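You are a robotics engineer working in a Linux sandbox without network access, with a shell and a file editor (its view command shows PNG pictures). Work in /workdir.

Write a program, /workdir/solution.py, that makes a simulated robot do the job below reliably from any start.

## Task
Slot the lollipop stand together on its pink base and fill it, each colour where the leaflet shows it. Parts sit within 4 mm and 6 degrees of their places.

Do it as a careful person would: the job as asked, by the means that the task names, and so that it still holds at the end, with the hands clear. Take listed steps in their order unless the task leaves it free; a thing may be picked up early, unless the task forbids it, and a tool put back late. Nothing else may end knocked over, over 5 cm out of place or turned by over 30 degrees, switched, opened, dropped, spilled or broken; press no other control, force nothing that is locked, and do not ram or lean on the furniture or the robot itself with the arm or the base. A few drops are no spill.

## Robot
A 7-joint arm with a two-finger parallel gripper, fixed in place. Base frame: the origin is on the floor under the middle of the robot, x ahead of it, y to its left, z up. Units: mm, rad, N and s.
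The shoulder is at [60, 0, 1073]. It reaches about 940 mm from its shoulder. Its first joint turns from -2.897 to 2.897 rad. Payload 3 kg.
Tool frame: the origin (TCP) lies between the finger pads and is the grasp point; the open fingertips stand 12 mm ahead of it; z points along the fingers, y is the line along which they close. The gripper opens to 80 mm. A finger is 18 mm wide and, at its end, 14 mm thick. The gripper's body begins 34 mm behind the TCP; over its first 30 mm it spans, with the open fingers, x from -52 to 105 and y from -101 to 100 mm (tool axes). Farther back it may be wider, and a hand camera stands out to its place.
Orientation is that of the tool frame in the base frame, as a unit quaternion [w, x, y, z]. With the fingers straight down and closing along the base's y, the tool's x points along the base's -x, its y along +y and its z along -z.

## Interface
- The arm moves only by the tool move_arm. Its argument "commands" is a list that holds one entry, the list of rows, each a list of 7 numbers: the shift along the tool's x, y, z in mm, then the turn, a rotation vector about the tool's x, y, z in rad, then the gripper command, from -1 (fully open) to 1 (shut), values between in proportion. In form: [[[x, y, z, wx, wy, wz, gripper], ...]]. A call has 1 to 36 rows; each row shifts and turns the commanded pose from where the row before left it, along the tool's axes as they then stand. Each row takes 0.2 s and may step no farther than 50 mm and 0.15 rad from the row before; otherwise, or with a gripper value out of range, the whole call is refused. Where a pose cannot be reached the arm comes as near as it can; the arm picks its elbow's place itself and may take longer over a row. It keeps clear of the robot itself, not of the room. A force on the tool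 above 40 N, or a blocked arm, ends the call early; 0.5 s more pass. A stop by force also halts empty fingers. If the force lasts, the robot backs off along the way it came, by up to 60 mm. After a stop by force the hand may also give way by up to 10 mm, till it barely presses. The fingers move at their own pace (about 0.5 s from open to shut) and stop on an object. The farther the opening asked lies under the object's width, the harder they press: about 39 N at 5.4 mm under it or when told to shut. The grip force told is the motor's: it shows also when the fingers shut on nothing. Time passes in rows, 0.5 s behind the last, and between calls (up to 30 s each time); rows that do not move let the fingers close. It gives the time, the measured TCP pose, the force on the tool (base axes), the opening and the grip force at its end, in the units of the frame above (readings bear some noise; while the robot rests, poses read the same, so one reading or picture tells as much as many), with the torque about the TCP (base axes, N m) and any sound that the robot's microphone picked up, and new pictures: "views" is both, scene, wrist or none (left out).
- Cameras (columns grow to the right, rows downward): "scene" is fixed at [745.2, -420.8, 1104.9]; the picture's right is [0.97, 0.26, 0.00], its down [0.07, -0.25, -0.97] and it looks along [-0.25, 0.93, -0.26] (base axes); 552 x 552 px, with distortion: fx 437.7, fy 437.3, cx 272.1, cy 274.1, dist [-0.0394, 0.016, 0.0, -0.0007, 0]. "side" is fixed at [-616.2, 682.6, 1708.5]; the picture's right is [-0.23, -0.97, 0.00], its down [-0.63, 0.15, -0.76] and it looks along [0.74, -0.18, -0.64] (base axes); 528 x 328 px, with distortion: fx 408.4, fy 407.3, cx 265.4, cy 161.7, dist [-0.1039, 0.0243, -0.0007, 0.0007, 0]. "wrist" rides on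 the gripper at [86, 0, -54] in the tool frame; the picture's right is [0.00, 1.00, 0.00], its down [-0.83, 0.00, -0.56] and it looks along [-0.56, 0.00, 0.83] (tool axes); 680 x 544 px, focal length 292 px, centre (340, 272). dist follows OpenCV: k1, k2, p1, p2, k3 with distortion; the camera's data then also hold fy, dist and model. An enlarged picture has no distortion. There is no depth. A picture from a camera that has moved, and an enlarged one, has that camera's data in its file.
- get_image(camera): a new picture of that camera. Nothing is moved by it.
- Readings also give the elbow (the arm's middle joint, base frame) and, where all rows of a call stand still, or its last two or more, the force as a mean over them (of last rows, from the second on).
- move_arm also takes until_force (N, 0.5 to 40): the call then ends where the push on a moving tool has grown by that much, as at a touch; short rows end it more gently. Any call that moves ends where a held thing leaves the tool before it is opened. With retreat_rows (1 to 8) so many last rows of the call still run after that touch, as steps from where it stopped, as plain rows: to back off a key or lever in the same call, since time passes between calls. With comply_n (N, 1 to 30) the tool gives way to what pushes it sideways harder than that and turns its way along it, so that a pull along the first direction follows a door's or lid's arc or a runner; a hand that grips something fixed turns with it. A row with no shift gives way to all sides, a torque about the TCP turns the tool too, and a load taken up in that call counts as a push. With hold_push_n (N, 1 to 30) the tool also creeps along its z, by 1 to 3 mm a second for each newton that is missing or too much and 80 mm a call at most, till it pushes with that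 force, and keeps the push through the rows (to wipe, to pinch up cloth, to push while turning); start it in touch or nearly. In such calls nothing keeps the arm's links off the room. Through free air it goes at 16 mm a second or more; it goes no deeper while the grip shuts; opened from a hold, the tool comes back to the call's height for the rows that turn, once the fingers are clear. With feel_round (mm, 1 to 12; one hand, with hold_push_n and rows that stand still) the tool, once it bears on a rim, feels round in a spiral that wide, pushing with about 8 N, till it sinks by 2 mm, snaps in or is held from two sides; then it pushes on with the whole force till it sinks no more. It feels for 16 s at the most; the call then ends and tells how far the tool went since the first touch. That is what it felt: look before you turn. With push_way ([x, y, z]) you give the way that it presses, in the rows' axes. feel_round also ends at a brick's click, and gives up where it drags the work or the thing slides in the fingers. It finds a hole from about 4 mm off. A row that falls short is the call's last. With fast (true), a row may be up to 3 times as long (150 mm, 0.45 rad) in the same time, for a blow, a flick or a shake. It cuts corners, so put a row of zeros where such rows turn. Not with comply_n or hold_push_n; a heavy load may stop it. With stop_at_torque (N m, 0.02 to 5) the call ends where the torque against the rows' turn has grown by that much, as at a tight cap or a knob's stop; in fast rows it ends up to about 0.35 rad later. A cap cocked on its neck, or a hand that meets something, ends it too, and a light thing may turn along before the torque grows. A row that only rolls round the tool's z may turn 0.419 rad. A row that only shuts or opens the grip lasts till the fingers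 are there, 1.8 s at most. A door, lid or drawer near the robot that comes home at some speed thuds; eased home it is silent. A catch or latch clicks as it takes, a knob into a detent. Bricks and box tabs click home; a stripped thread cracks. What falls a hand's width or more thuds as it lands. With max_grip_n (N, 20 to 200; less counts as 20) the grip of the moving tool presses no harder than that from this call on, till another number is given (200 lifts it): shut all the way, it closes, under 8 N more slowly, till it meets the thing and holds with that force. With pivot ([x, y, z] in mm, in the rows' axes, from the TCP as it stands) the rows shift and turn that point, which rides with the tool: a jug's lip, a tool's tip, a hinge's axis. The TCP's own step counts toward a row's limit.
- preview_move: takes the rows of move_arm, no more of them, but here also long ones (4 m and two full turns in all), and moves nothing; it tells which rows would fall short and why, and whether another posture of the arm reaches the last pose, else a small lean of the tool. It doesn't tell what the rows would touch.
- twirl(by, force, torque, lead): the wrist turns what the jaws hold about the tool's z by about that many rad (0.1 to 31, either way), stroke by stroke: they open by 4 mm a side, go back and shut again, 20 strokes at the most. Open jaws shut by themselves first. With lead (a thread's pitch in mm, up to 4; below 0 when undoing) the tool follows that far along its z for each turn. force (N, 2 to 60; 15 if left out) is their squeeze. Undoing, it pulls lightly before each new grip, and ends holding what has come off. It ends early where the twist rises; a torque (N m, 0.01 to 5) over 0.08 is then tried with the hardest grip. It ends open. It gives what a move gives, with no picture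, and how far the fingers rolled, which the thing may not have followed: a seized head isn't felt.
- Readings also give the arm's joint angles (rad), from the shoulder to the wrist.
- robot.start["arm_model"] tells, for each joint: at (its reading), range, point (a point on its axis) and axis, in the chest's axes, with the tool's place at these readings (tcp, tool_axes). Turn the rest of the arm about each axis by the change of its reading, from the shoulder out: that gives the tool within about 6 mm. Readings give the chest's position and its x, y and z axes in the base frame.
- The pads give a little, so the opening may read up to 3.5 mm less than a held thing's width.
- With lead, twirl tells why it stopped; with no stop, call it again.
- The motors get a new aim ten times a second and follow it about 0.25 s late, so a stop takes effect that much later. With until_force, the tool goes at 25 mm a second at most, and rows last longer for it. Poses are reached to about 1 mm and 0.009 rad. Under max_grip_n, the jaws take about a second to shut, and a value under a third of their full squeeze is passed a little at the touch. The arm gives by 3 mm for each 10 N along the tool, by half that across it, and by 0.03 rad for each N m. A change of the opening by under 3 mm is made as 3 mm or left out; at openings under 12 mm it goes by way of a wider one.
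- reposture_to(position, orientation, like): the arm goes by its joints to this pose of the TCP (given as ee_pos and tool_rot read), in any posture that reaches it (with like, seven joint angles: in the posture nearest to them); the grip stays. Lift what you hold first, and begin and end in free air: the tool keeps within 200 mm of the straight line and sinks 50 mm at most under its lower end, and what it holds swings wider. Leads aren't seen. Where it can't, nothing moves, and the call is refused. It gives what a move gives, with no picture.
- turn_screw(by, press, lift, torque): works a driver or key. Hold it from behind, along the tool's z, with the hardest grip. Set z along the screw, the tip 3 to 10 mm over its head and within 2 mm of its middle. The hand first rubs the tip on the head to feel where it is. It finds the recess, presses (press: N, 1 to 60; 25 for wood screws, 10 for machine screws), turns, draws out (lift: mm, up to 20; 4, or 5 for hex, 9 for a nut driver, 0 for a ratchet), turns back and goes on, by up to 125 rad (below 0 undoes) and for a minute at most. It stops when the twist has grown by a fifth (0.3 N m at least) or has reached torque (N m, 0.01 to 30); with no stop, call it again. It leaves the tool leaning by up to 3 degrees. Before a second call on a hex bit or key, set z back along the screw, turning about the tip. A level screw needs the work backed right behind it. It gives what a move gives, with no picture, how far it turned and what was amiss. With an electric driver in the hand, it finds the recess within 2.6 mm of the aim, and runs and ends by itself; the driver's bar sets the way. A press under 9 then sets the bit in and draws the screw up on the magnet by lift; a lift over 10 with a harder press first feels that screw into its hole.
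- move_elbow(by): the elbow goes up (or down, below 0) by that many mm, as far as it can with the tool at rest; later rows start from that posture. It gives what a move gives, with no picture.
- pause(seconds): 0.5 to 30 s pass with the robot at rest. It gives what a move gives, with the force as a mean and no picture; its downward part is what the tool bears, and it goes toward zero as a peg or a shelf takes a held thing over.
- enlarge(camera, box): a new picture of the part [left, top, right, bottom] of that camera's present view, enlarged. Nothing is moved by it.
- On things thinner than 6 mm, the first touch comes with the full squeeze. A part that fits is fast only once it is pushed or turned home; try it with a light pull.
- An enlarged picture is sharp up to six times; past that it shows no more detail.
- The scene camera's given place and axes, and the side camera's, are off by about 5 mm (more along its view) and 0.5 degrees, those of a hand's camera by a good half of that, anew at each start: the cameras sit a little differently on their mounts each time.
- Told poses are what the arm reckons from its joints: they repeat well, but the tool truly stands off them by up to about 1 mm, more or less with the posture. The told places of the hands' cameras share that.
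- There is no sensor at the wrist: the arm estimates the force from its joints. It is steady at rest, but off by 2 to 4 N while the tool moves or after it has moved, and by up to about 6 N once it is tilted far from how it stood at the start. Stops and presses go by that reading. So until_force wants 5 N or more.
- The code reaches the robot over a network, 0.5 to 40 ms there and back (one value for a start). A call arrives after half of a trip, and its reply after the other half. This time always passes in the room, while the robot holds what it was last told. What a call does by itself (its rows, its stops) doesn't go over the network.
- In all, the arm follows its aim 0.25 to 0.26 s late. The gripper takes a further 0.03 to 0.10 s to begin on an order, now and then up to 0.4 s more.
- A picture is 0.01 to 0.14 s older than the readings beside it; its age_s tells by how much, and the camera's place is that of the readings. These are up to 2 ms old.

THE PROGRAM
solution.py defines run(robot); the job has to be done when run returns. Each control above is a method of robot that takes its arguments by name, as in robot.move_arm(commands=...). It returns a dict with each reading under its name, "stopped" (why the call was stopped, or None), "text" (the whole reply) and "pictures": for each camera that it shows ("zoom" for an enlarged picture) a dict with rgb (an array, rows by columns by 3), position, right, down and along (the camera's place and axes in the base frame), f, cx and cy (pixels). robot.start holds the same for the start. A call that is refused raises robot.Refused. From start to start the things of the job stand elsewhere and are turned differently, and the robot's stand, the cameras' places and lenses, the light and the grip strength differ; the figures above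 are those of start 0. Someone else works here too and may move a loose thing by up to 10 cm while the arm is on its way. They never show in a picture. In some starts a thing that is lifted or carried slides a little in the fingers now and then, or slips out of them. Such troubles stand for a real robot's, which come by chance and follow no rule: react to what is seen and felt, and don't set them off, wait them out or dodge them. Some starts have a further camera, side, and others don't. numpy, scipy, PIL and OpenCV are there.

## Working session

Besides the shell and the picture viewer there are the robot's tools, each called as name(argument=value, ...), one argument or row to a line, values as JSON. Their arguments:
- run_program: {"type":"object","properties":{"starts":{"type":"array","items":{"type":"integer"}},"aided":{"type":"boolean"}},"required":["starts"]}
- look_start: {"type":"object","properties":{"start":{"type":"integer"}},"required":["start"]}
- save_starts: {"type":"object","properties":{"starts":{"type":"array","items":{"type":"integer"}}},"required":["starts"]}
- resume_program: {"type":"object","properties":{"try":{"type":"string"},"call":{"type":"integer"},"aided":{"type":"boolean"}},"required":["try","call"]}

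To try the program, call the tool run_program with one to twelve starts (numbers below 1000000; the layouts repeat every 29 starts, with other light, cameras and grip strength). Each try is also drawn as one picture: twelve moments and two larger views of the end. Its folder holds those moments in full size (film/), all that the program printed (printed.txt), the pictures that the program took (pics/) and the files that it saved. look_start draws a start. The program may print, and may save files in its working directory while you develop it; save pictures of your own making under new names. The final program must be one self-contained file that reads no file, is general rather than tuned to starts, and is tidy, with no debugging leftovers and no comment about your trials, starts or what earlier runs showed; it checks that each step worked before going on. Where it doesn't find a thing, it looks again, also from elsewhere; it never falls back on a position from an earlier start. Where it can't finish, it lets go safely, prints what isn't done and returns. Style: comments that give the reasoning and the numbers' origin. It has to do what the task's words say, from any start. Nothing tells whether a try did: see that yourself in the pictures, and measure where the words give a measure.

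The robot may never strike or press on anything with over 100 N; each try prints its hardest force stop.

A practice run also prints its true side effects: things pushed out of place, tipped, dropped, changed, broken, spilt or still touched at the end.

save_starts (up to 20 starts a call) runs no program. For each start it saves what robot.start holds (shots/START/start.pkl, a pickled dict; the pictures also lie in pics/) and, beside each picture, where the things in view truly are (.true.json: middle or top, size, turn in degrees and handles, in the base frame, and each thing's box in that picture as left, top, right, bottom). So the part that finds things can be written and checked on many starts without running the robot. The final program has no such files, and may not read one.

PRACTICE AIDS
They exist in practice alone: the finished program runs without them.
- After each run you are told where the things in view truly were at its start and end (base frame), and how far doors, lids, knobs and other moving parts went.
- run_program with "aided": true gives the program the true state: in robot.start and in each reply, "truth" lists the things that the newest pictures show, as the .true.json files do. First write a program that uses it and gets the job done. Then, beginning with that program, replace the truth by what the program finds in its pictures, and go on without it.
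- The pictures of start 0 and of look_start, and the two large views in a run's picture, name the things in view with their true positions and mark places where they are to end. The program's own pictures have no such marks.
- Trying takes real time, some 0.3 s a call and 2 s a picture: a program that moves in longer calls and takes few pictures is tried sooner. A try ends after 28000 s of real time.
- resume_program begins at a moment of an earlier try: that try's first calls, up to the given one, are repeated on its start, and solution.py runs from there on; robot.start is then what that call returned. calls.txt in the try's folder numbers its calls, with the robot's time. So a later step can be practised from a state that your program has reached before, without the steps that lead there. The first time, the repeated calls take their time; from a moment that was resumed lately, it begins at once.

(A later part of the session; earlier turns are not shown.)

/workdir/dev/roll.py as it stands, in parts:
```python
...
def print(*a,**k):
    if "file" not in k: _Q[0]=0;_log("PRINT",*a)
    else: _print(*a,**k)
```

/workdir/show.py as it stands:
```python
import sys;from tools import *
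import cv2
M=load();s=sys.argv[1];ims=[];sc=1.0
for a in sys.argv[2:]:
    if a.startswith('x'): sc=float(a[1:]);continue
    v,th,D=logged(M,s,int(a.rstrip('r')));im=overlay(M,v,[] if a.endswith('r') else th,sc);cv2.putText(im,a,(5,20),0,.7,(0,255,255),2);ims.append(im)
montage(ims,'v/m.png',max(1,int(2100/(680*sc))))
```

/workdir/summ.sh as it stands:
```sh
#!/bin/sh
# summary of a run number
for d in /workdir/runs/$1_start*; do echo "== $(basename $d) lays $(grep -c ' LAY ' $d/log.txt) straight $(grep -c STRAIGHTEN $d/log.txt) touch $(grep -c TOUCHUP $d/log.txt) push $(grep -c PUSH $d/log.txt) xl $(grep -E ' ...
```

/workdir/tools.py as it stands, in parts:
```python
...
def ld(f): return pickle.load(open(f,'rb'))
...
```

run_program(
  starts=[53,80,77,108,101,111,109,120,110,98,99,102],
  aided=true,
)

```text
start 53: the program ran to its end; ended at 950 s after 662 calls; force stops 0; side effects: none; picture: runs/043_start53/film.png
truly, at the start (base frame, mm): stand base middle [485.0, 342.0, 752.0], turned -47.0 degrees; stepped side middle [235.0, 619.0, 833.0], turned -46.0 degrees; stepped side middle [322.0, 591.0, 833.0], turned 134.0 degrees; drilled rail middle [159.0, 472.0, 751.0], turned -79.0 degrees; drilled rail middle [393.0, 254.0, 751.0], turned -51.0 degrees; header card middle [231.0, 560.0, 792.0], turned -46.0 degrees; red lollipop middle [505.0, 85.0, 748.0], turned -67.0 degrees; yellow lollipop middle [518.0, 121.0, 748.0], turned 125.0 degrees; green lollipop middle [726.0, 1.0, 748.0], turned -168.0 degrees; green lollipop middle [690.0, 311.0, 748.0], turned 58.0 degrees; red lollipop middle [570.0, 56.0, 748.0], turned 75.0 degrees; yellow lollipop middle [401.0, 121.0, 745.0], turned 92.0 degrees; drilled block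 middle [643.0, 149.0, 754.0], turned -45.0 degrees
truly, at the end (base frame, mm): stand base middle [485.0, 342.0, 752.0], turned -47.0 degrees; stepped side middle [424.0, 410.0, 837.0], turned 43.0 degrees; stepped side middle [548.0, 275.0, 837.0], turned 43.0 degrees; drilled rail middle [491.0, 347.0, 841.0], turned -47.0 degrees; drilled rail middle [455.0, 314.0, 796.0], turned 133.0 degrees; header card middle [521.0, 376.0, 934.0], turned 132.0 degrees; red lollipop middle [492.0, 350.0, 881.0], turned 143.0 degrees; yellow lollipop middle [458.0, 315.0, 836.0], turned 81.0 degrees; green lollipop middle [490.0, 275.0, 836.0], turned 148.0 degrees; green lollipop middle [455.0, 391.0, 881.0], turned 86.0 degrees; red lollipop middle [419.0, 357.0, 836.0], turned 72.0 degrees; yellow lollipop middle [526.0, 304.0, 881.0], turned 141.0 degrees; drilled block middle [643.0, 149.0, 754.0], turned -45.0 degrees; leaflet middle [824.0, 450.0, 873.0], turned -32.0 degrees
Trying again: the header card does not go in
Trying again: there is no clear way
Trying again: there is no clear way
t 950.3 calls 662 pics 203 cpu 116

start 80: the program ran to its end; ended at 839 s after 560 calls; force stops 0; side effects: none; picture: runs/043_start80/film.png
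truly, at the start (base frame, mm): stand base middle [471.0, 387.0, 752.0], turned -43.0 degrees; stepped side middle [292.0, 638.0, 833.0], turned -49.0 degrees; stepped side middle [378.0, 607.0, 833.0], turned 131.0 degrees; drilled rail middle [176.0, 516.0, 751.0], turned 119.0 degrees; drilled rail middle [339.0, 276.0, 751.0], turned 147.0 degrees; header card middle [286.0, 579.0, 792.0], turned -49.0 degrees; red lollipop middle [735.0, 87.0, 748.0], turned -30.0 degrees; yellow lollipop middle [611.0, 52.0, 748.0], turned 91.0 degrees; green lollipop middle [478.0, 163.0, 748.0], turned -28.0 degrees; green lollipop middle [701.0, 129.0, 748.0], turned -33.0 degrees; red lollipop middle [740.0, 193.0, 749.0], turned 135.0 degrees; yellow lollipop middle [663.0, 286.0, 748.0], turned -122.0 degrees; panel holder middle [319.0, 608.0, 753.0], turned -49.0 degrees
truly, at the end (base frame, mm): stand base middle [471.0, 387.0, 752.0], turned -43.0 degrees; stepped side middle [403.0, 450.0, 837.0], turned 47.0 degrees; stepped side middle [539.0, 325.0, 837.0], turned 47.0 degrees; drilled rail middle [443.0, 357.0, 796.0], turned 137.0 degrees; drilled rail middle [476.0, 392.0, 841.0], turned -43.0 degrees; header card middle [504.0, 422.0, 934.0], turned 137.0 degrees; red lollipop middle [478.0, 394.0, 881.0], turned 125.0 degrees; yellow lollipop middle [445.0, 359.0, 836.0], turned 151.0 degrees; green lollipop middle [436.0, 433.0, 881.0], turned 127.0 degrees; green lollipop middle [486.0, 321.0, 836.0], turned -112.0 degrees; red lollipop middle [404.0, 398.0, 836.0], turned -172.0 degrees; yellow lollipop middle [518.0, 357.0, 881.0], turned 144.0 degrees; drilled block middle [608.0, 184.0, 754.0], turned -45.0 degrees; leaflet middle [852.0, 386.0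, 873.0], turned -54.0 degrees
Trying again: the green lollipop had to be pushed into the open
Trying again: the red lollipop is not where it was
Trying again: the rail has slipped out
t 839.3 calls 560 pics 167 cpu 134

start 77: the program ran to its end; ended at 805 s after 557 calls; force stops 0; side effects: none; picture: runs/043_start77/film.png
truly, at the start (base frame, mm): stand base middle [434.0, 452.0, 752.0], turned -47.0 degrees; stepped side middle [257.0, 745.0, 833.0], turned -62.0 degrees; stepped side middle [333.0, 695.0, 833.0], turned 118.0 degrees; drilled rail middle [180.0, 573.0, 751.0], turned 114.0 degrees; drilled rail middle [388.0, 316.0, 751.0], turned 137.0 degrees; header card middle [236.0, 689.0, 792.0], turned -62.0 degrees; red lollipop middle [519.0, 131.0, 748.0], turned 33.0 degrees; yellow lollipop middle [750.0, 110.0, 748.0], turned -45.0 degrees; green lollipop middle [326.0, 291.0, 748.0], turned -144.0 degrees; green lollipop middle [717.0, 375.0, 748.0], turned -74.0 degrees; red lollipop middle [518.0, 338.0, 749.0], turned 153.0 degrees; yellow lollipop middle [545.0, 188.0, 748.0], turned -156.0 degrees; drilled block middle [608.0, 255.0, 754.0], turned -45.0 degrees
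truly, at the end (base frame, mm): stand base middle [434.0, 452.0, 752.0], turned -47.0 degrees; stepped side middle [372.0, 520.0, 837.0], turned 43.0 degrees; stepped side middle [497.0, 385.0, 837.0], turned 43.0 degrees; drilled rail middle [440.0, 457.0, 841.0], turned 133.0 degrees; drilled rail middle [404.0, 425.0, 796.0], turned -47.0 degrees; header card middle [470.0, 486.0, 934.0], turned -47.0 degrees; red lollipop middle [442.0, 460.0, 881.0], turned 144.0 degrees; yellow lollipop middle [480.0, 419.0, 881.0], turned 146.0 degrees; green lollipop middle [404.0, 500.0, 881.0], turned 111.0 degrees; green lollipop middle [445.0, 386.0, 836.0], turned 169.0 degrees; red lollipop middle [368.0, 468.0, 836.0], turned 169.0 degrees; yellow lollipop middle [407.0, 426.0, 836.0], turned 89.0 degrees; drilled block middle [609.0, 254.0, 754.0], turned -45.0 degrees; leaflet middle [807.0, 549.0, 873.0], turned -38.0 degrees
Trying again: the red lollipop has slipped out
Trying again: the red lollipop is not where it was
Trying again: the red lollipop has slipped out
t 804.9 calls 557 pics 171 cpu 107

start 108: the program ran to its end; ended at 800 s after 551 calls; force stops 0; side effects: none; picture: runs/043_start108/film.png
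truly, at the start (base frame, mm): stand base middle [518.0, 457.0, 752.0], turned -31.0 degrees; stepped side middle [324.0, 719.0, 833.0], turned -63.0 degrees; stepped side middle [400.0, 669.0, 833.0], turned 117.0 degrees; drilled rail middle [220.0, 510.0, 751.0], turned -51.0 degrees; drilled rail middle [466.0, 285.0, 751.0], turned -52.0 degrees; header card middle [304.0, 664.0, 792.0], turned -63.0 degrees; red lollipop middle [746.0, 398.0, 748.0], turned 66.0 degrees; yellow lollipop middle [832.0, 305.0, 748.0], turned 31.0 degrees; green lollipop middle [755.0, 311.0, 748.0], turned 37.0 degrees; green lollipop middle [623.0, 182.0, 748.0], turned 32.0 degrees; red lollipop middle [699.0, 100.0, 748.0], turned 114.0 degrees; yellow lollipop middle [539.0, 130.0, 745.0], turned 120.0 degrees; drilled block middle [679.0, 255.0, 754.0], turned -45.0 degrees
truly, at the end (base frame, mm): stand base middle [518.0, 457.0, 752.0], turned -31.0 degrees; stepped side middle [439.0, 505.0, 837.0], turned 59.0 degrees; stepped side middle [597.0, 411.0, 837.0], turned 59.0 degrees; drilled rail middle [522.0, 463.0, 841.0], turned 149.0 degrees; drilled rail middle [497.0, 422.0, 796.0], turned 149.0 degrees; header card middle [542.0, 499.0, 934.0], turned 149.0 degrees; red lollipop middle [525.0, 462.0, 881.0], turned 165.0 degrees; yellow lollipop middle [499.0, 425.0, 836.0], turned 134.0 degrees; green lollipop middle [546.0, 397.0, 836.0], turned 162.0 degrees; green lollipop middle [475.0, 494.0, 881.0], turned 140.0 degrees; red lollipop middle [450.0, 453.0, 836.0], turned 145.0 degrees; yellow lollipop middle [567.0, 436.0, 881.0], turned 168.0 degrees; drilled block middle [679.0, 255.0, 754.0], turned -45.0 degrees; leaflet middle [848.0, 549.0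, 873.0], turned -55.0 degrees
Trying again: the green lollipop is not where it was
t 799.7 calls 551 pics 166 cpu 105

start 101: the program ran to its end; ended at 1022 s after 662 calls; force stops 0; side effects: none; picture: runs/043_start101/film.png
truly, at the start (base frame, mm): stand base middle [482.0, 357.0, 752.0], turned -41.0 degrees; stepped side middle [266.0, 599.0, 833.0], turned -58.0 degrees; stepped side middle [346.0, 555.0, 833.0], turned 122.0 degrees; drilled rail middle [204.0, 459.0, 751.0], turned 142.0 degrees; drilled rail middle [364.0, 220.0, 751.0], turned -53.0 degrees; header card middle [250.0, 542.0, 792.0], turned -58.0 degrees; red lollipop middle [810.0, 112.0, 748.0], turned 101.0 degrees; yellow lollipop middle [681.0, 302.0, 748.0], turned -30.0 degrees; green lollipop middle [535.0, 53.0, 748.0], turned 176.0 degrees; green lollipop middle [610.0, 57.0, 748.0], turned -140.0 degrees; red lollipop middle [757.0, 212.0, 748.0], turned 133.0 degrees; yellow lollipop middle [494.0, 147.0, 748.0], turned -42.0 degrees; panel holder middle [288.0, 566.0, 753.0], turned -58.0 degrees; drilled block middle [643.0, 149.0, 754.0], turned -45.0 degrees
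truly, at the end (base frame, mm): stand base middle [482.0, 357.0, 752.0], turned -41.0 degrees; stepped side middle [413.0, 417.0, 837.0], turned 49.0 degrees; stepped side middle [552.0, 297.0, 837.0], turned 49.0 degrees; drilled rail middle [455.0, 326.0, 796.0], turned -41.0 degrees; drilled rail middle [487.0, 362.0, 841.0], turned 139.0 degrees; header card middle [514.0, 394.0, 934.0], turned 139.0 degrees; red lollipop middle [490.0, 364.0, 881.0], turned 129.0 degrees; yellow lollipop middle [457.0, 329.0, 836.0], turned 131.0 degrees; green lollipop middle [500.0, 292.0, 836.0], turned -175.0 degrees; green lollipop middle [448.0, 400.0, 881.0], turned 123.0 degrees; red lollipop middle [415.0, 364.0, 836.0], turned 126.0 degrees; yellow lollipop middle [531.0, 328.0, 881.0], turned 131.0 degrees; drilled block middle [643.0, 149.0, 754.0], turned -45.0 degrees
Trying again: the red lollipop has slipped out
t 1021.9 calls 662 pics 185 cpu 141

start 111: the program ran to its end; ended at 714 s after 485 calls; force stops 0; side effects: none; picture: runs/043_start111/film.png
truly, at the start (base frame, mm): stand base middle [485.0, 342.0, 752.0], turned -47.0 degrees; stepped side middle [235.0, 619.0, 833.0], turned -47.0 degrees; stepped side middle [322.0, 591.0, 833.0], turned 133.0 degrees; drilled rail middle [159.0, 472.0, 751.0], turned -79.0 degrees; drilled rail middle [393.0, 254.0, 751.0], turned -51.0 degrees; header card middle [231.0, 560.0, 792.0], turned -47.0 degrees; red lollipop middle [505.0, 85.0, 748.0], turned -67.0 degrees; yellow lollipop middle [518.0, 121.0, 748.0], turned 125.0 degrees; green lollipop middle [726.0, 1.0, 748.0], turned -168.0 degrees; green lollipop middle [690.0, 310.0, 748.0], turned 58.0 degrees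; red lollipop middle [570.0, 56.0, 748.0], turned 75.0 degrees; yellow lollipop middle [401.0, 121.0, 745.0], turned 92.0 degrees; drilled block middle [643.0, 148.0, 754.0], turned -45.0 degrees
truly, at the end (base frame, mm): stand base middle [485.0, 342.0, 752.0], turned -47.0 degrees; stepped side middle [424.0, 410.0, 837.0], turned 42.0 degrees; stepped side middle [548.0, 275.0, 837.0], turned 43.0 degrees; drilled rail middle [491.0, 347.0, 841.0], turned 133.0 degrees; drilled rail middle [455.0, 314.0, 796.0], turned 133.0 degrees; header card middle [522.0, 375.0, 934.0], turned 133.0 degrees; red lollipop middle [489.0, 349.0, 881.0], turned 143.0 degrees; yellow lollipop middle [458.0, 317.0, 836.0], turned 83.0 degrees; green lollipop middle [495.0, 276.0, 836.0], turned 150.0 degrees; green lollipop middle [456.0, 390.0, 881.0], turned 87.0 degrees; red lollipop middle [420.0, 357.0, 836.0], turned 49.0 degrees; yellow lollipop middle [526.0, 304.0, 881.0], turned 139.0 degrees; drilled block middle [643.0, 148.0, 754.0], turned -45.0 degrees; leaflet middle [824.0, 449.0, 873.0], turned -32.0 degrees
t 713.5 calls 485 pics 149 cpu 80

start 109: the program ran to its end; ended at 1104 s after 674 calls; force stops 0; side effects: none; picture: runs/043_start109/film.png
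truly, at the start (base frame, mm): stand base middle [470.0, 387.0, 752.0], turned -43.0 degrees; stepped side middle [292.0, 638.0, 833.0], turned -49.0 degrees; stepped side middle [378.0, 607.0, 833.0], turned 131.0 degrees; drilled rail middle [176.0, 516.0, 751.0], turned 119.0 degrees; drilled rail middle [338.0, 276.0, 751.0], turned 147.0 degrees; header card middle [286.0, 579.0, 792.0], turned -49.0 degrees; red lollipop middle [735.0, 88.0, 748.0], turned -30.0 degrees; yellow lollipop middle [610.0, 52.0, 748.0], turned 91.0 degrees; green lollipop middle [477.0, 163.0, 748.0], turned -28.0 degrees; green lollipop middle [701.0, 129.0, 748.0], turned -33.0 degrees; red lollipop middle [740.0, 193.0, 749.0], turned 135.0 degrees; yellow lollipop middle [662.0, 286.0, 748.0], turned -122.0 degrees; drilled block middle [608.0, 184.0, 754.0], turned -45.0 degrees
truly, at the end (base frame, mm): stand base middle [470.0, 387.0, 752.0], turned -43.0 degrees; stepped side middle [403.0, 450.0, 837.0], turned 47.0 degrees; stepped side middle [538.0, 325.0, 837.0], turned 47.0 degrees; drilled rail middle [475.0, 393.0, 841.0], turned -43.0 degrees; drilled rail middle [443.0, 357.0, 796.0], turned -43.0 degrees; header card middle [504.0, 423.0, 934.0], turned 137.0 degrees; red lollipop middle [477.0, 395.0, 881.0], turned 113.0 degrees; yellow lollipop middle [445.0, 359.0, 836.0], turned 121.0 degrees; green lollipop middle [436.0, 433.0, 881.0], turned 114.0 degrees; green lollipop middle [487.0, 321.0, 836.0], turned -119.0 degrees; red lollipop middle [405.0, 396.0, 836.0], turned 136.0 degrees; yellow lollipop middle [517.0, 358.0, 881.0], turned 136.0 degrees; drilled block middle [608.0, 184.0, 754.0], turned -45.0 degrees; leaflet middle [852.0, 386.0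, 873.0], turned -54.0 degrees
Trying again: the green lollipop had to be pushed into the open
Trying again: the red lollipop is not where it was
Trying again: the rail is not where it was
t 1103.8 calls 674 pics 192 cpu 167

start 120: the program ran to its end; ended at 868 s after 578 calls; force stops 0; side effects: none; picture: runs/043_start120/film.png
truly, at the start (base frame, mm): stand base middle [399.0, 555.0, 752.0], turned -47.0 degrees; stepped side middle [171.0, 763.0, 833.0], turned -45.0 degrees; stepped side middle [259.0, 738.0, 833.0], turned 135.0 degrees; drilled rail middle [41.0, 733.0, 751.0], turned 145.0 degrees; drilled rail middle [193.0, 548.0, 751.0], turned 148.0 degrees; header card middle [169.0, 703.0, 792.0], turned -45.0 degrees; red lollipop middle [604.0, 455.0, 748.0], turned -160.0 degrees; yellow lollipop middle [612.0, 326.0, 793.0], turned -19.0 degrees; green lollipop middle [266.0, 405.0, 749.0], turned -38.0 degrees; green lollipop middle [615.0, 208.0, 748.0], turned 110.0 degrees; red lollipop middle [593.0, 204.0, 749.0], turned 34.0 degrees; yellow lollipop middle [335.0, 345.0, 748.0], turned -100.0 degrees
truly, at the end (base frame, mm): stand base middle [399.0, 555.0, 752.0], turned -47.0 degrees; stepped side middle [336.0, 623.0, 837.0], turned 43.0 degrees; stepped side middle [462.0, 488.0, 837.0], turned 43.0 degrees; drilled rail middle [404.0, 560.0, 841.0], turned 133.0 degrees; drilled rail middle [369.0, 527.0, 796.0], turned 133.0 degrees; header card middle [434.0, 588.0, 934.0], turned -47.0 degrees; red lollipop middle [407.0, 561.0, 881.0], turned 127.0 degrees; yellow lollipop middle [444.0, 521.0, 881.0], turned 7.0 degrees; green lollipop middle [408.0, 488.0, 836.0], turned 64.0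 degrees; green lollipop middle [368.0, 603.0, 881.0], turned 170.0 degrees; red lollipop middle [333.0, 570.0, 836.0], turned 111.0 degrees; yellow lollipop middle [371.0, 529.0, 836.0], turned 111.0 degrees; drilled block middle [544.0, 341.0, 754.0], turned -36.0 degrees; leaflet middle [762.0, 528.0, 873.0], turned -46.0 degrees
Trying again: the red lollipop had to be pushed into the open
Trying again: the green lollipop is not where it was
Trying again: the red lollipop is not where it was
t 868.2 calls 578 pics 173 cpu 120

start 110: the program ran to its end; ended at 764 s after 541 calls; force stops 0; side effects: none; picture: runs/043_start110/film.png
truly, at the start (base frame, mm): stand base middle [466.0, 508.0, 752.0], turned 135.0 degrees; stepped side middle [245.0, 720.0, 833.0], turned -72.0 degrees; stepped side middle [311.0, 657.0, 833.0], turned 108.0 degrees; drilled rail middle [152.0, 557.0, 751.0], turned -37.0 degrees; drilled rail middle [408.0, 265.0, 751.0], turned 133.0 degrees; header card middle [215.0, 668.0, 792.0], turned -72.0 degrees; red lollipop middle [701.0, 330.0, 748.0], turned -92.0 degrees; yellow lollipop middle [679.0, 156.0, 748.0], turned 118.0 degrees; green lollipop middle [740.0, 292.0, 748.0], turned -98.0 degrees; green lollipop middle [790.0, 187.0, 748.0], turned 176.0 degrees; red lollipop middle [661.0, 88.0, 748.0], turned -73.0 degrees; yellow lollipop middle [667.0, 244.0, 793.0], turned -45.0 degrees; panel holder middle [257.0, 682.0, 753.0], turned -72.0 degrees
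truly, at the end (base frame, mm): stand base middle [466.0, 508.0, 752.0], turned 135.0 degrees; stepped side middle [401.0, 574.0, 837.0], turned 45.0 degrees; stepped side middle [531.0, 443.0, 837.0], turned 45.0 degrees; drilled rail middle [471.0, 513.0, 841.0], turned 135.0 degrees; drilled rail middle [436.0, 479.0, 796.0], turned 135.0 degrees; header card middle [499.0, 542.0, 934.0], turned -45.0 degrees; red lollipop middle [399.0, 521.0, 836.0], turned 148.0 degrees; yellow lollipop middle [438.0, 482.0, 836.0], turned -167.0 degrees; green lollipop middle [477.0, 443.0, 836.0], turned 174.0 degrees; green lollipop middle [434.0, 554.0, 881.0], turned 110.0 degrees; red lollipop middle [472.0, 516.0, 881.0], turned 139.0 degrees; yellow lollipop middle [513.0, 476.0, 881.0], turned 0.0 degrees; drilled block middle [601.0, 268.0, 754.0], turned -45.0 degrees; leaflet middle [820.0, 466.0, 873.0], turned -53.0 degrees
Trying again: the card has slipped out
t 764.0 calls 541 pics 163 cpu 90

start 98: the program ran to its end; ended at 845 s after 563 calls; force stops 0; side effects: none; picture: runs/043_start98/film.png
truly, at the start (base frame, mm): stand base middle [453.0, 467.0, 752.0], turned -45.0 degrees; stepped side middle [210.0, 729.0, 833.0], turned -15.0 degrees; stepped side middle [299.0, 751.0, 833.0], turned 165.0 degrees; drilled rail middle [70.0, 654.0, 751.0], turned 147.0 degrees; drilled rail middle [304.0, 406.0, 751.0], turned -45.0 degrees; header card middle [237.0, 676.0, 792.0], turned -15.0 degrees; red lollipop middle [572.0, 110.0, 748.0], turned 150.0 degrees; yellow lollipop middle [397.0, 201.0, 745.0], turned 147.0 degrees; green lollipop middle [516.0, 611.0, 748.0], turned 152.0 degrees; green lollipop middle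 [756.0, 191.0, 748.0], turned 74.0 degrees; red lollipop middle [716.0, 326.0, 748.0], turned -136.0 degrees; yellow lollipop middle [638.0, 422.0, 748.0], turned 81.0 degrees; panel holder middle [248.0, 719.0, 753.0], turned -15.0 degrees
truly, at the end (base frame, mm): stand base middle [453.0, 467.0, 752.0], turned -45.0 degrees; stepped side middle [388.0, 532.0, 837.0], turned 45.0 degrees; stepped side middle [518.0, 402.0, 837.0], turned 45.0 degrees; drilled rail middle [458.0, 472.0, 841.0], turned 135.0 degrees; drilled rail middle [424.0, 438.0, 796.0], turned -45.0 degrees; header card middle [487.0, 501.0, 934.0], turned -45.0 degrees; red lollipop middle [383.0, 475.0, 836.0], turned 111.0 degrees; yellow lollipop middle [499.0, 435.0, 881.0], turned 173.0 degrees; green lollipop middle [466.0, 400.0, 836.0], turned 86.0 degrees; green lollipop middle [420.0, 514.0, 881.0], turned 179.0 degrees; red lollipop middle [459.0, 474.0, 881.0], turned 114.0 degrees; yellow lollipop middle [427.0, 439.0, 836.0], turned 85.0 degrees; drilled block middle [608.0, 255.0, 754.0], turned -45.0 degrees
Trying again: the red lollipop has slipped out
t 844.5 calls 563 pics 170 cpu 129

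start 99: the program ran to its end; ended at 732 s after 520 calls; force stops 0; side effects: none; picture: runs/043_start99/film.png
truly, at the start (base frame, mm): stand base middle [561.0, 348.0, 752.0], turned -44.0 degrees; stepped side middle [346.0, 618.0, 833.0], turned -18.0 degrees; stepped side middle [435.0, 635.0, 833.0], turned 162.0 degrees; drilled rail middle [302.0, 446.0, 751.0], turned -64.0 degrees; drilled rail middle [593.0, 69.0, 751.0], turned 137.0 degrees; header card middle [370.0, 564.0, 792.0], turned -18.0 degrees; red lollipop middle [730.0, 229.0, 748.0], turned -152.0 degrees; yellow lollipop middle [850.0, -6.0, 748.0], turned -69.0 degrees; green lollipop middle [612.0, 150.0, 748.0], turned 12.0 degrees; green lollipop middle [807.0, 239.0, 748.0], turned 40.0 degrees; red lollipop middle [517.0, 194.0, 748.0], turned 64.0 degrees; yellow lollipop middle [900.0, 134.0, 748.0], turned -64.0 degrees; panel holder middle [384.0, 606.0, 753.0], turned -18.0 degrees
truly, at the end (base frame, mm): stand base middle [561.0, 348.0, 752.0], turned -44.0 degrees; stepped side middle [495.0, 412.0, 837.0], turned 46.0 degrees; stepped side middle [628.0, 284.0, 837.0], turned 46.0 degrees; drilled rail middle [533.0, 318.0, 796.0], turned 136.0 degrees; drilled rail middle [566.0, 353.0, 841.0], turned -44.0 degrees; header card middle [595.0, 383.0, 934.0], turned 136.0 degrees; red lollipop middle [568.0, 355.0, 881.0], turned 113.0 degrees; yellow lollipop middle [608.0, 317.0, 881.0], turned 148.0 degrees; green lollipop middle [575.0, 282.0, 836.0], turned -163.0 degrees; green lollipop middle [529.0, 393.0, 881.0], turned 157.0 degrees; red lollipop middle [494.0, 359.0, 836.0], turned 93.0 degrees; yellow lollipop middle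 [535.0, 321.0, 836.0], turned 151.0 degrees; drilled block middle [711.0, 148.0, 754.0], turned -46.0 degrees
Trying again: something is in the way to the green lollipop
Trying again: something is in the way to the green lollipop
t 731.7 calls 520 pics 164 cpu 96

start 102: the program ran to its end; ended at 910 s after 605 calls; force stops 0; side effects: none; picture: runs/043_start102/film.png
truly, at the start (base frame, mm): stand base middle [551.0, 403.0, 752.0], turned -47.0 degrees; stepped side middle [372.0, 684.0, 833.0], turned -38.0 degrees; stepped side middle [462.0, 669.0, 833.0], turned 142.0 degrees; drilled rail middle [249.0, 564.0, 751.0], turned -38.0 degrees; drilled rail middle [406.0, 328.0, 751.0], turned -43.0 degrees; header card middle [376.0, 625.0, 792.0], turned -38.0 degrees; red lollipop middle [624.0, 481.0, 748.0], turned 75.0 degrees; yellow lollipop middle [553.0, 195.0, 748.0], turned -143.0 degrees; green lollipop middle [901.0, 223.0, 748.0], turned 12.0 degrees; green lollipop middle [633.0, 135.0, 748.0], turned -56.0 degrees; red lollipop middle [791.0, 346.0, 748.0], turned 84.0 degrees; yellow lollipop middle [704.0, 78.0, 748.0], turned 88.0 degrees
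truly, at the end (base frame, mm): stand base middle [551.0, 403.0, 752.0], turned -47.0 degrees; stepped side middle [489.0, 470.0, 837.0], turned 43.0 degrees; stepped side middle [615.0, 336.0, 837.0], turned 43.0 degrees; drilled rail middle [556.0, 407.0, 841.0], turned 133.0 degrees; drilled rail middle [522.0, 374.0, 796.0], turned 134.0 degrees; header card middle [587.0, 436.0, 934.0], turned 133.0 degrees; red lollipop middle [554.0, 405.0, 881.0], turned 160.0 degrees; yellow lollipop middle [525.0, 376.0, 836.0], turned 117.0 degrees; green lollipop middle [562.0, 336.0, 836.0], turned 147.0 degrees; green lollipop middle [521.0, 450.0, 881.0], turned 109.0 degrees; red lollipop middle [486.0, 416.0, 836.0], turned 98.0 degrees; yellow lollipop middle [593.0, 364.0, 881.0], turned 170.0 degrees; drilled block middle [714.0, 219.0, 754.0], turned -45.0 degrees
Trying again: the yellow lollipop has slipped out
t 910.0 calls 605 pics 173 cpu 132
```

```bash
cd /workdir && ./summ.sh 043; grep -H -E "TOUCHUP|TOUCHED" runs/043_*/log.txt | sed 's/runs.043_//;s/.log.txt//' | cut -c1-130
```

```text
== 043_start101 lays 6 straight 1 touch 1 push 0 xl 0 surveys 4  [ste 0, ste 0, dri 0, dri 0, hea 0, red 5, yel 4, gre 5, gre 5, red 4, yel 5,]
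== 043_start102 lays 4 straight 2 touch 3 push 1 xl 0 surveys 2  [ste 0, ste 0, dri 0, dri 0, hea 0, red 5, yel 5, gre 5, gre 5, red 5, yel 3,]
== 043_start108 lays 3 straight 1 touch 1 push 0 xl 0 surveys 2  [ste 0, ste 0, dri 0, dri 0, hea 0, red 5, yel 5, gre 5, gre 5, red 4, yel 5,]
== 043_start109 lays 5 straight 1 touch 2 push 1 xl 0 surveys 9  [ste 0, ste 0, dri 0, dri 0, hea 0, red 5, yel 4, gre 5, gre 5, red 5, yel 5,]
== 043_start110 lays 3 straight 2 touch 0 push 0 xl 0 surveys 2  [ste 0, ste 0, dri 0, dri 0, hea 0, red 5, yel 5, gre 5, gre 5, red 5, yel 5,]
== 043_start111 lays 1 straight 1 touch 1 push 0 xl 0 surveys 2  [ste 0, ste 0, dri 0, dri 0, hea 0, red 5, yel 5, gre 5, gre 5, red 3, yel 5,]
== 043_start120 lays 3 straight 1 touch 1 push 1 xl 0 surveys 4  [ste 0, ste 0, dri 0, dri 0, hea 0, red 5, yel 4, gre 4, gre 5, red 5, yel 5,]
== 043_start53 lays 2 straight 1 touch 1 push 0 xl 4 surveys 4  [ste 0, ste 0, dri 0, dri 0, hea 0, red 5, yel 5, gre 5, gre 5, red 4, yel 5,]
== 043_start77 lays 3 straight 1 touch 0 push 0 xl 2 surveys 4  [ste 0, ste 0, dri 0, dri 0, hea 0, red 5, yel 5, gre 5, gre 5, red 5, yel 5,]
== 043_start80 lays 4 straight 0 touch 0 push 1 xl 0 surveys 5  [ste 0, ste 0, dri 0, dri 0, hea 0, red 5, yel 4, gre 5, gre 5, red 5, yel 5,]
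== 043_start98 lays 4 straight 0 touch 1 push 0 xl 0 surveys 2  [ste 0, ste 0, dri 0, dri 0, hea 0, red 3, yel 5, gre 5, gre 5, red 5, yel 5,]
== 043_start99 lays 2 straight 0 touch 0 push 0 xl 0 surveys 3  [ste 0, ste 0, dri 0, dri 0, hea 0, red 5, yel 5, gre 5, gre 5, red 3, yel 5,]
start101:  976 c636 TOUCHUP green lollipop in the front rail [-3.2  6.7] (6,)
start101: 1003 c650 TOUCHED [1.3 6.6] (5,)
start102:  805 c543 TOUCHUP yellow lollipop in the back rail [ 6.1 -3. ] (5,)
start102:  855 c571 TOUCHED [-3.  -3.7] (4,)
start102:  855 c571 TOUCHUP yellow lollipop in the back rail [-3.  -3.7] (4,)
start102:  873 c582 TOUCHED [ 0.9 -5.3] (3,)
start102:  873 c582 TOUCHUP red lollipop in the back rail [ 3.3 -4.9] (5,)
start102:  885 c591 TOUCHED [-0.6 -6.1] (5,)
start108:  753 c524 TOUCHUP red lollipop in the back rail [ 5.8 -3.3] (6,)
start108:  773 c536 TOUCHED [7.5 0.9] (5,)
start109: 1005 c617 TOUCHUP green lollipop in the front rail [-3.   4.9] (5,)
start109: 1026 c630 TOUCHED [1.4 6.7] (5,)
start109: 1056 c646 TOUCHUP red lollipop in the back rail [4.9 4.6] (7,)
start109: 1075 c657 TOUCHED [-0.4  4.3] (5,)
start111:  662 c455 TOUCHUP yellow lollipop in the back rail [ 3. -3.] (7,)
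start111:  682 c467 TOUCHED [-0.9 -7.2] (5,)
start120:  826 c554 TOUCHUP yellow lollipop in the back rail [3.9 4.6] (4,)
start120:  844 c564 TOUCHED [0.2 3.8] (4,)
start53:  870 c614 TOUCHUP yellow lollipop in the back rail [ 3.2 -3.1] (7,)
start53:  921 c645 TOUCHED [ 0.3 -5.5] (5,)
start98:  796 c535 TOUCHUP red lollipop in the front rail [-3.5 -2.7] (6,)
start98:  818 c549 TOUCHED [ 0.6 -4.3] (3,)
```

```bash
cd /workdir && sed -n '/SEAT header card/,/TAKE .* lollipop/p' runs/043_start53/log.txt | grep -v "    fit " | cut -c1-190 | head -70; grep -B6 "no clear way" runs/043_start53/log.txt | grep -v "    fit "| cut -c1-170
```

```text
  292 c192 SEAT header card
  300 c199     held card v 53 sup 0.97 first 0.97/1 slid [-0.1 -0.  -0. ] [ 0.  -0.1  0.2] err [0.4 0.3 5.9] 1 op 2.5
  300 c199     stand v [53] share 0.88 n 1188 d [-1.1  0.4 -0.5] l[-0.  0. -0.]t0 r[-0.  -0.1 -0. ]t0 f[-0.2  0.1 -0.1]t0 b[-0.2 -0.2  0. ]t0
  302 c201     held card v 54 sup 0.99 first 0.99/1 slid [-0.1  0.3 -0. ] [-0.  -0.1 -0. ] err [0.5 0.  5.5] 1 op 2.5
  302 c201     stand v [54] share 0.87 n 1072 d [-1.3  0.2 -0.3] l[0.1 0.  0. ]t0 r[ 0.1 -0.   0. ]t0 f[ 0.2 -0.  -0. ]t0 b[-0.  -0.1  0.1]t0
  302 c201   hover 0 [ 0.2  1.  39.9] [ 0.2  0.2 41. ] F [-0.4 -0.6  1.7]
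  307 c202    ! move_arm stopped in row 23: TOUCH {} [0.0, -0.6, 2.4] 2.5
  307 c203     held card v 55 sup 1.00 first 1.00/1 slid [-0.3 -0.  -0. ] [-0.1 -0.  -0.1] err [1.1 0.1 5.7] 0 op 2.5
  307 c203     stand v [55] share 0.96 n 1036 d [-1.   0.3 -0.2] l[-0.5 -0.1 -0. ]t0 r[-0.3  0.3 -0. ]t0 f[-0.3  0.2 -0.1]t0 b[-0.7  0.2  0.1]t0
  307 c203   lower [0.3 0.4 4.2] [ 0.3 -0.7  7. ] F [ 0.4 -0.4  2.4]
  310 c206     held card v 56 sup 0.97 first 0.97/1 slid [-0.  -0.3 -0. ] [ 0.1 -0.1  0.2] err [0.8 0.3 5.8] 2 op 2.5
  310 c206     stand v [56] share 0.90 n 1097 d [-0.9  0.5 -0.4] l[-0.  0. -0.]t0 r[ 0.1  0.2 -0. ]t0 f[-0.1  0.  -0.1]t0 b[-0.3  0.1  0. ]t0
  311 c208     held card v 57 sup 0.99 first 0.99/1 slid [ 0.2 -0.2 -0. ] [ 0.  -0.   0.1] err [0.8 0.4 5.8] 2 op 2.5
  311 c208     stand v [57] share 0.92 n 1097 d [-0.8  0.6 -0.3] l[ 0.6  0.1 -0. ]t0 r[ 0.5  0.2 -0. ]t0 f[ 0.3  0.  -0.1]t0 b[0.3 0.1 0. ]t0
  312 c210     held card v 58 sup 1.00 first 1.00/1 slid [ 0.   0.1 -0. ] [-0. -0. -0.] err [1.3 0.8 5.7] 2 op 2.5
  312 c210     stand v [58] share 0.91 n 1097 d [-1.3  0.5 -0.4] l[ 0.9  0.1 -0. ]t1 r[ 0.9  0.1 -0. ]t1 f[ 0.5  0.  -0.1]t0 b[1.  0.1 0. ]t0
  314 c211   hover 1 [ 0.5 -0.9 41.9] [ 0.5  0.7 39.7] F [ 0.4 -0.5 -0.6]
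  319 c212    ! move_arm stopped in row 22: TOUCH {} [-0.8, 0.9, 1.5] 2.5
  319 c215     held card v 61 sup 0.52 first 0.69/49 slid [-0.  -0.1 -0.7] [-0.2 -0.8  0.1] err [1.  0.3 6.5] 0 op 2.5
  319 c215     stand v [59] share 0.97 n 1028 d [-0.9  0.  -0.1] l[-0.1  0.  -0. ]t0 r[-0.1  0.  -0. ]t0 f[ 0.   0.1 -0. ]t0 b[-0.4  0.1  0. ]t0
  319 c215   lower [0.9 0.1 5. ] [0.9 1.2 7.6] F [-1.2  0.   1.5]
  323 c218     held card v 62 sup 0.94 first 0.94/1 slid [ 0.3  0.3 -0. ] [ 0.1 -0.  -0.2] err [ 1.2 -0.   6.3] 2 op 2.5
  323 c218     stand v [62] share 0.88 n 1062 d [-0.6  0.2 -0.2] l[-0.4  0.1 -0. ]t0 r[-0.6  0.  -0. ]t0 f[-0.6 -0.1 -0.1]t0 b[-1.  -0.1  0.1]t0
  324 c220     held card v 63 sup 0.90 first 0.90/1 slid [ 0.1  0.1 -0. ] [ 0.  -0.  -0.1] err [0.9 0.3 6.2] 2 op 2.5
  324 c220     stand v [63] share 0.89 n 1063 d [-1.   0.2 -0.2] l[-0.3  0.1 -0. ]t1 r[-0.5 -0.  -0. ]t1 f[-0.4 -0.1 -0.1]t0 b[-0.8 -0.1  0.1]t0
  326 c222     held card v 64 sup 0.87 first 0.87/1 slid [ 0.  -0.1 -0. ] [ 0. -0. -0.] err [0.9 0.2 6.2] 2 op 2.5
  326 c222     stand v [64] share 0.89 n 1062 d [-1.   0.3 -0.2] l[-0.3  0.1 -0. ]t1 r[-0.5 -0.  -0. ]t1 f[-0.4 -0.1 -0.1]t0 b[-0.8 -0.   0.1]t0
  327 c223   hover -1 [-0.7  0.8 41.8] [-0.7 -0.5 40.1] F [-0.2  0.2 -0.6]
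  332 c224    ! move_arm stopped in row 21: TOUCH {} [-1.3, -0.4, 3.7] 2.5
  332 c225     held card v 65 sup 0.98 first 0.98/1 slid [-0.4 -0.1 -0. ] [-0.1 -0.3 -0.2] err [1.4 0.5 6. ] 1 op 2.5
  332 c225     stand v [65] share 0.97 n 1044 d [-0.8  0.7 -0.2] l[-1.6 -0.1 -0. ]t1 r[-1.5  0.2 -0. ]t1 f[-1.1  0.2 -0.1]t0 b[-1.9  0.5  0. ]t0
  332 c225   lower [0.2 0.1 5. ] [ 0.2 -0.8  6.9] F [-0.6 -1.2  3.7]
  334 c228     held card v 66 sup 1.00 first 1.00/1 slid [ 0.2 -0.2 -0. ] [ 0.1 -0.1  0.3] err [ 1.3 -0.2  6.1] 2 op 2.5
  334 c228     stand v [66] share 0.92 n 1086 d [-0.7  0.9 -0.2] l[-0.   0.1 -0. ]t0 r[-0.1  0.1 -0. ]t0 f[-0.3  0.2 -0.1]t0 b[ 0.   0.3 -0. ]t0
  336 c230     held card v 67 sup 0.99 first 0.99/1 slid [-0.   0.5 -0. ] [-0.  -0.1 -0.1] err [ 0.4 -0.1  6. ] 2 op 2.5
  336 c230     stand v [67] share 0.92 n 1109 d [-1.1  0.6 -0.4] l[ 0.2  0.1 -0. ]t0 r[0.2 0.1 0. ]t0 f[ 0.3  0.1 -0.1]t0 b[ 0.4  0.4 -0. ]t0
  337 c232     held card v 68 sup 0.97 first 0.97/1 slid [ 0.  0. -0.] [-0.  -0.1 -0. ] err [ 0.3 -0.1  6.2] 2 op 2.5
  337 c232     stand v [68] share 0.92 n 1109 d [-1.1  0.6 -0.4] l[ 0.1  0.1 -0. ]t0 r[0.2 0.1 0. ]t0 f[ 0.3  0.1 -0.1]t0 b[ 0.5  0.4 -0. ]t0
  337 c232   hover 2 [ 2.3 -0.7 41.5] [ 2.3 -0.1 38.8] F [-1.  -0.3  1.8]
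  341 c233    ! move_arm stopped in row 17: TOUCH {} [-1.0, -0.6, 0.5] 2.5
  341 c234     held card v 69 sup 0.98 first 0.98/1 slid [-0.3  0.   0. ] [ 0.  -0.3 -0.1] err [ 0.9 -0.   5.7] 1 op 2.5
  341 c234     stand v [69] share 0.95 n 1075 d [-0.5  0.9 -0.7] l[-0.3 -0.1 -0. ]t0 r[-0.1  0.1 -0. ]t0 f[-0.4 -0.  -0. ]t0 b[-0.4  0.3  0.1]t0
  341 c234   lower [ 1.5 -0.5 17. ] [ 1.5 -0.8 17. ] F [-0.2 -1.1  0.5]
  344 c237     held card v 70 sup 0.98 first 0.98/1 slid [ 0.1 -0.1 -0. ] [ 0.1 -0.1  0.1] err [0.7 0.3 5.8] 1 op 2.5
  344 c237     stand v [70] share 0.93 n 1086 d [-1.   0.6 -0.2] l[ 0.2  0.1 -0. ]t0 r[ 0.1  0.1 -0. ]t0 f[-0.1  0.1 -0.1]t0 b[0.2 0.4 0. ]t0
  344 c237   hover -2 [-1.8 -0.4 41.4] [-1.8 -0.4 40. ] F [-0.2  0.2 -1.5]
  349 c238    ! move_arm stopped in row 22: TOUCH {} [-0.4, -0.2, 2.7] 2.5
  349 c239     held card v 71 sup 1.00 first 1.00/1 slid [-0.2  0.  -0. ] [-0.2 -0.2 -0.1] err [0.4 0.6 6. ] 0 op 2.5
  349 c239     stand v [71] share 0.96 n 1027 d [-1.1  0.8 -0.4] l[-0.8 -0.  -0. ]t1 r[-0.8  0.1 -0. ]t1 f[-0.3  0.1 -0. ]t0 b[-0.7  0.5  0. ]t0
  349 c239   lower [0.1 0.4 5.3] [0.1 0.  6.9] F [-0.1 -0.4  2.7]
  352 c241 PRINT Trying again: the header card does not go in
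  360 c248     held card v 72 sup 1.00 first 1.00/1 slid [ 0.3 -0.2 -0. ] [-0.  -0.1  0.2] err [ 0.4 -0.2  5.7] 1 op 2.5
  366 c250    ! move_arm stopped in row 21: TOUCH {} [-0.3, -0.3, 0.6] 2.5
  366 c251 RELEASE [-0.4 -0.5  0.4]
  371 c254 LOOK AGAIN
  390 c266     stand v [73, 74, 75] share 0.98 n 3354 d [-0.1  0.3  0. ] l[-0.1 -0.  -0. ]t0 r[ 0.5 -0.  -0. ]t0 f[ 0.1  0.1 -0. ]t0 b[ 0.2  0.4 -0. ]t0
  390 c266 found 15 missing [] cpu 66
  390 c266 TAKE card [233.4 561.3 771.5] cost 0.5 gap 17 rise 55 z [  0.    0.1 -10. ] cpu 70
  406 c275     held card v 78 sup 0.72 first 0.72/1 slid [ 0.2 -0.2  0. ] [ 0.1  2.5 -0.1] err [ 1.8 -1.  21.4] 0 op 2.5
  406 c275 SEAT header card
  417 c283     held card v 81 sup 0.80 first 0.59/49 slid [-3.5 -0.5 23.1] [-0.3  0.2 -0.2] err [ 0.3 -0.6 -1.8] 0 op 2.5
  423 c287     held card v 82 sup 0.96 first 0.96/1 slid [-0.2  0.2  0. ] [ 0.2 -0.2  0. ] err [ 0.8 -1.1 -1.6] 0 op 2.5
  423 c287     stand v [82] share 0.87 n 1258 d [-0.   0.3 -0. ] l[ 0.  -0.1 -0. ]t0 r[ 0.  0. -0.]t0 f[ 0.3  0.3 -0. ]t0 b[0.6 0.3 0. ]t0
  426 c289     held card v 83 sup 0.96 first 0.96/1 slid [ 0.1 -0.1  0. ] [0.  0.1 0. ] err [ 1.2 -1.3 -1.6] 0 op 2.5
  426 c289     stand v [83] share 0.90 n 1197 d [-0.4  0.3  0. ] l[ 0.1 -0.  -0. ]t0 r[ 0.1 -0.  -0. ]t0 f[0.4 0.3 0. ]t0 b[0.7 0.4 0. ]t0
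  427 c290   hover 0 [-0.2  0.5 41.1] [-0.2 -0.4 41.4] F [0.9 0.3 2. ]
  432 c291    ! move_arm stopped in row 25: TOUCH {} [-0.7, -0.5, 2.1] 2.5
  432 c292     held card v 84 sup 0.99 first 0.99/1 slid [-0.   0.1 -0. ] [ 0.1  0.  -0.1] err [ 0.4 -0.9 -1.8] 0 op 2.5
  432 c292     stand v [84] share 0.97 n 1060 d [-0.2  0.2 -0.1] l[-0. -0. -0.]t0 r[ 0.1 -0.1 -0. ]t0 f[0.2 0.2 0. ]t0 b[0.4 0.5 0.1]t0
  432 c292   lower [-0.4  0.2 -1.7] [-0.4 -0.3 -2.5] F [-0.1 -0.9  2.1]
  681 c492     stand v [157] share 0.91 n 571 d [-0.3  1.3  0.3] l[-0.1  0.   0. ]t0 r[ 0.  -0.1 -0. ]t0 f[ 0.5  0.7 -0.1]t0 b[0.1 0.1 0.3]t0
  681 c492   lower [ 0.2 -0.2  2. ] F [ 0.3 -0.6  1.7]
  683 c493 RELEASE [-1.9 -1.4  0.3]
  688 c497     stand v [160] share 0.97 n 785 d [-0.4  1.   0.1] l[ 0.  -0.2  0. ]t0 r[ 0.2 -0.2 -0. ]t0 f[0.5 0.5 0. ]t0 b[0.  0.4 0.2]t0
  688 c497 TAKE red lollipop [601.7  48.4 754.1] cost 4.2 gap 33 rise 50 z [-3.3  3.1 -8.9] cpu 92
  690 c498 PRINT Trying again: there is no clear way
--
  786 c553     held red lo v 174 sup 0.55 first 0.95/2 slid [-0.4  0.2 -0.2] [ 0.1  0.2 -0.2] err [1.  1.5 0.7] 81 op 25.2
  786 c553 SEAT red lollipop in the front rail
  786 c553 PRINT Trying again: there is no clear way
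```

```bash
cd /workdir && cat > dev/moved.py <<'E'
import sys,os;sys.path.insert(0,'/workdir')
from tools import *
for d in sorted(sum([glob.glob(f'/workdir/runs/{r}*') for r in sys.argv[1:]],[])):
    last={}
    for f in sorted(glob.glob(d+'/v*.pkl')):
        for t in ld(f)['truth']:
            if any(k in t['name'] for k in ('block','holder','base','leaflet')) and 'centre' in t:
                c=np.array(t['centre'])
                if t['name'] in last and np.abs(c-last[t['name']][0]).max()>1.5: print(os.path.basename(d),t['name'],last[t['name']][1],f[-7:-4],last[t['name']][0],c)
                last[t['name']]=c,f[-7:-4]
E
python3 dev/moved.py 043 034
```

```text
034_start70 drilled block 018 019 [714. 148. 754.] [707. 142. 754.]
034_start70 drilled block 091 092 [707. 142. 754.] [708. 144. 754.]
034_start70 drilled block 111 112 [708. 144. 754.] [710. 145. 754.]
034_start77 drilled block 012 013 [608. 255. 754.] [609. 253. 754.]
043_start99 drilled block 018 019 [714. 148. 754.] [706. 141. 754.]
043_start99 drilled block 113 114 [706. 142. 754.] [708. 144. 754.]
043_start99 drilled block 118 119 [708. 144. 754.] [711. 148. 754.]
```

```bash
cd /workdir && grep -n -B14 -A8 "v \[19\]\|v 19 " runs/043_start99/log.txt | cut -c1-170 | head -50; grep -B5 "in the way" runs/043_start99/log.txt | cut -c1-170; python3 show.py 043_start99 17 18 19 x0.9
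```

```text
  514 c357     fit green  1 v [107] sup 0.83 col 0.92 n 74 d [-6.9 -1.6  0. ] [0.2 0.1 9.1] err [-0.4  0.3  0.9] 81
  517 c358    ! move_arm stopped in row 10: TOUCH {} [-1.6, 2.0, 3.4] 39.9
  517 c359     fit green  1 v [108] sup 0.95 col 0.94 n 72 d [-0.4  0.   0.1] [ 0.2  0.1 -0. ] err [-0.9  0.3  0.9] 81
  517 c359     fit green  1 v [108] sup 0.95 col 0.94 n 72 d [-0.   0.1  0.1] [0.4 0.1 0. ] err [-0.9  0.3  1. ] 81
  518 c360    ! move_arm stopped in row 3: TOUCH {} [-1.2, 1.8, 2.7] 39.9
  519 c361 PRINT Trying again: something is in the way to the green lollipop
--
  549 c378     fit green  1 v [112] sup 0.79 col 0.93 n 74 d [0.  0.  0.2] [-0.1 -0.   0.1] err [-0.8  0.3  1.2] 81
  549 c378     fit green  1 v [112] sup 0.75 col 0.94 n 74 d [-0.   0.   0.2] [ 0.2  0.1 -0. ] err [-0.8  0.4  1.2] 81
  552 c380     fit green  1 v [113] sup 0.88 col 0.95 n 72 d [-0.   0.  -0.1] [ 0.3  0.1 -0.1] err [-0.9  0.3  1. ] 81
  552 c380     fit green  1 v [113] sup 0.89 col 0.95 n 72 d [-0.   0.1  0.1] [ 0.4  0.1 -0. ] err [-0.9  0.4  1. ] 81
  553 c381    ! move_arm stopped in row 3: TOUCH {} [0.9, 1.9, 1.3] 39.9
  554 c382 PRINT Trying again: something is in the way to the green lollipop
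```

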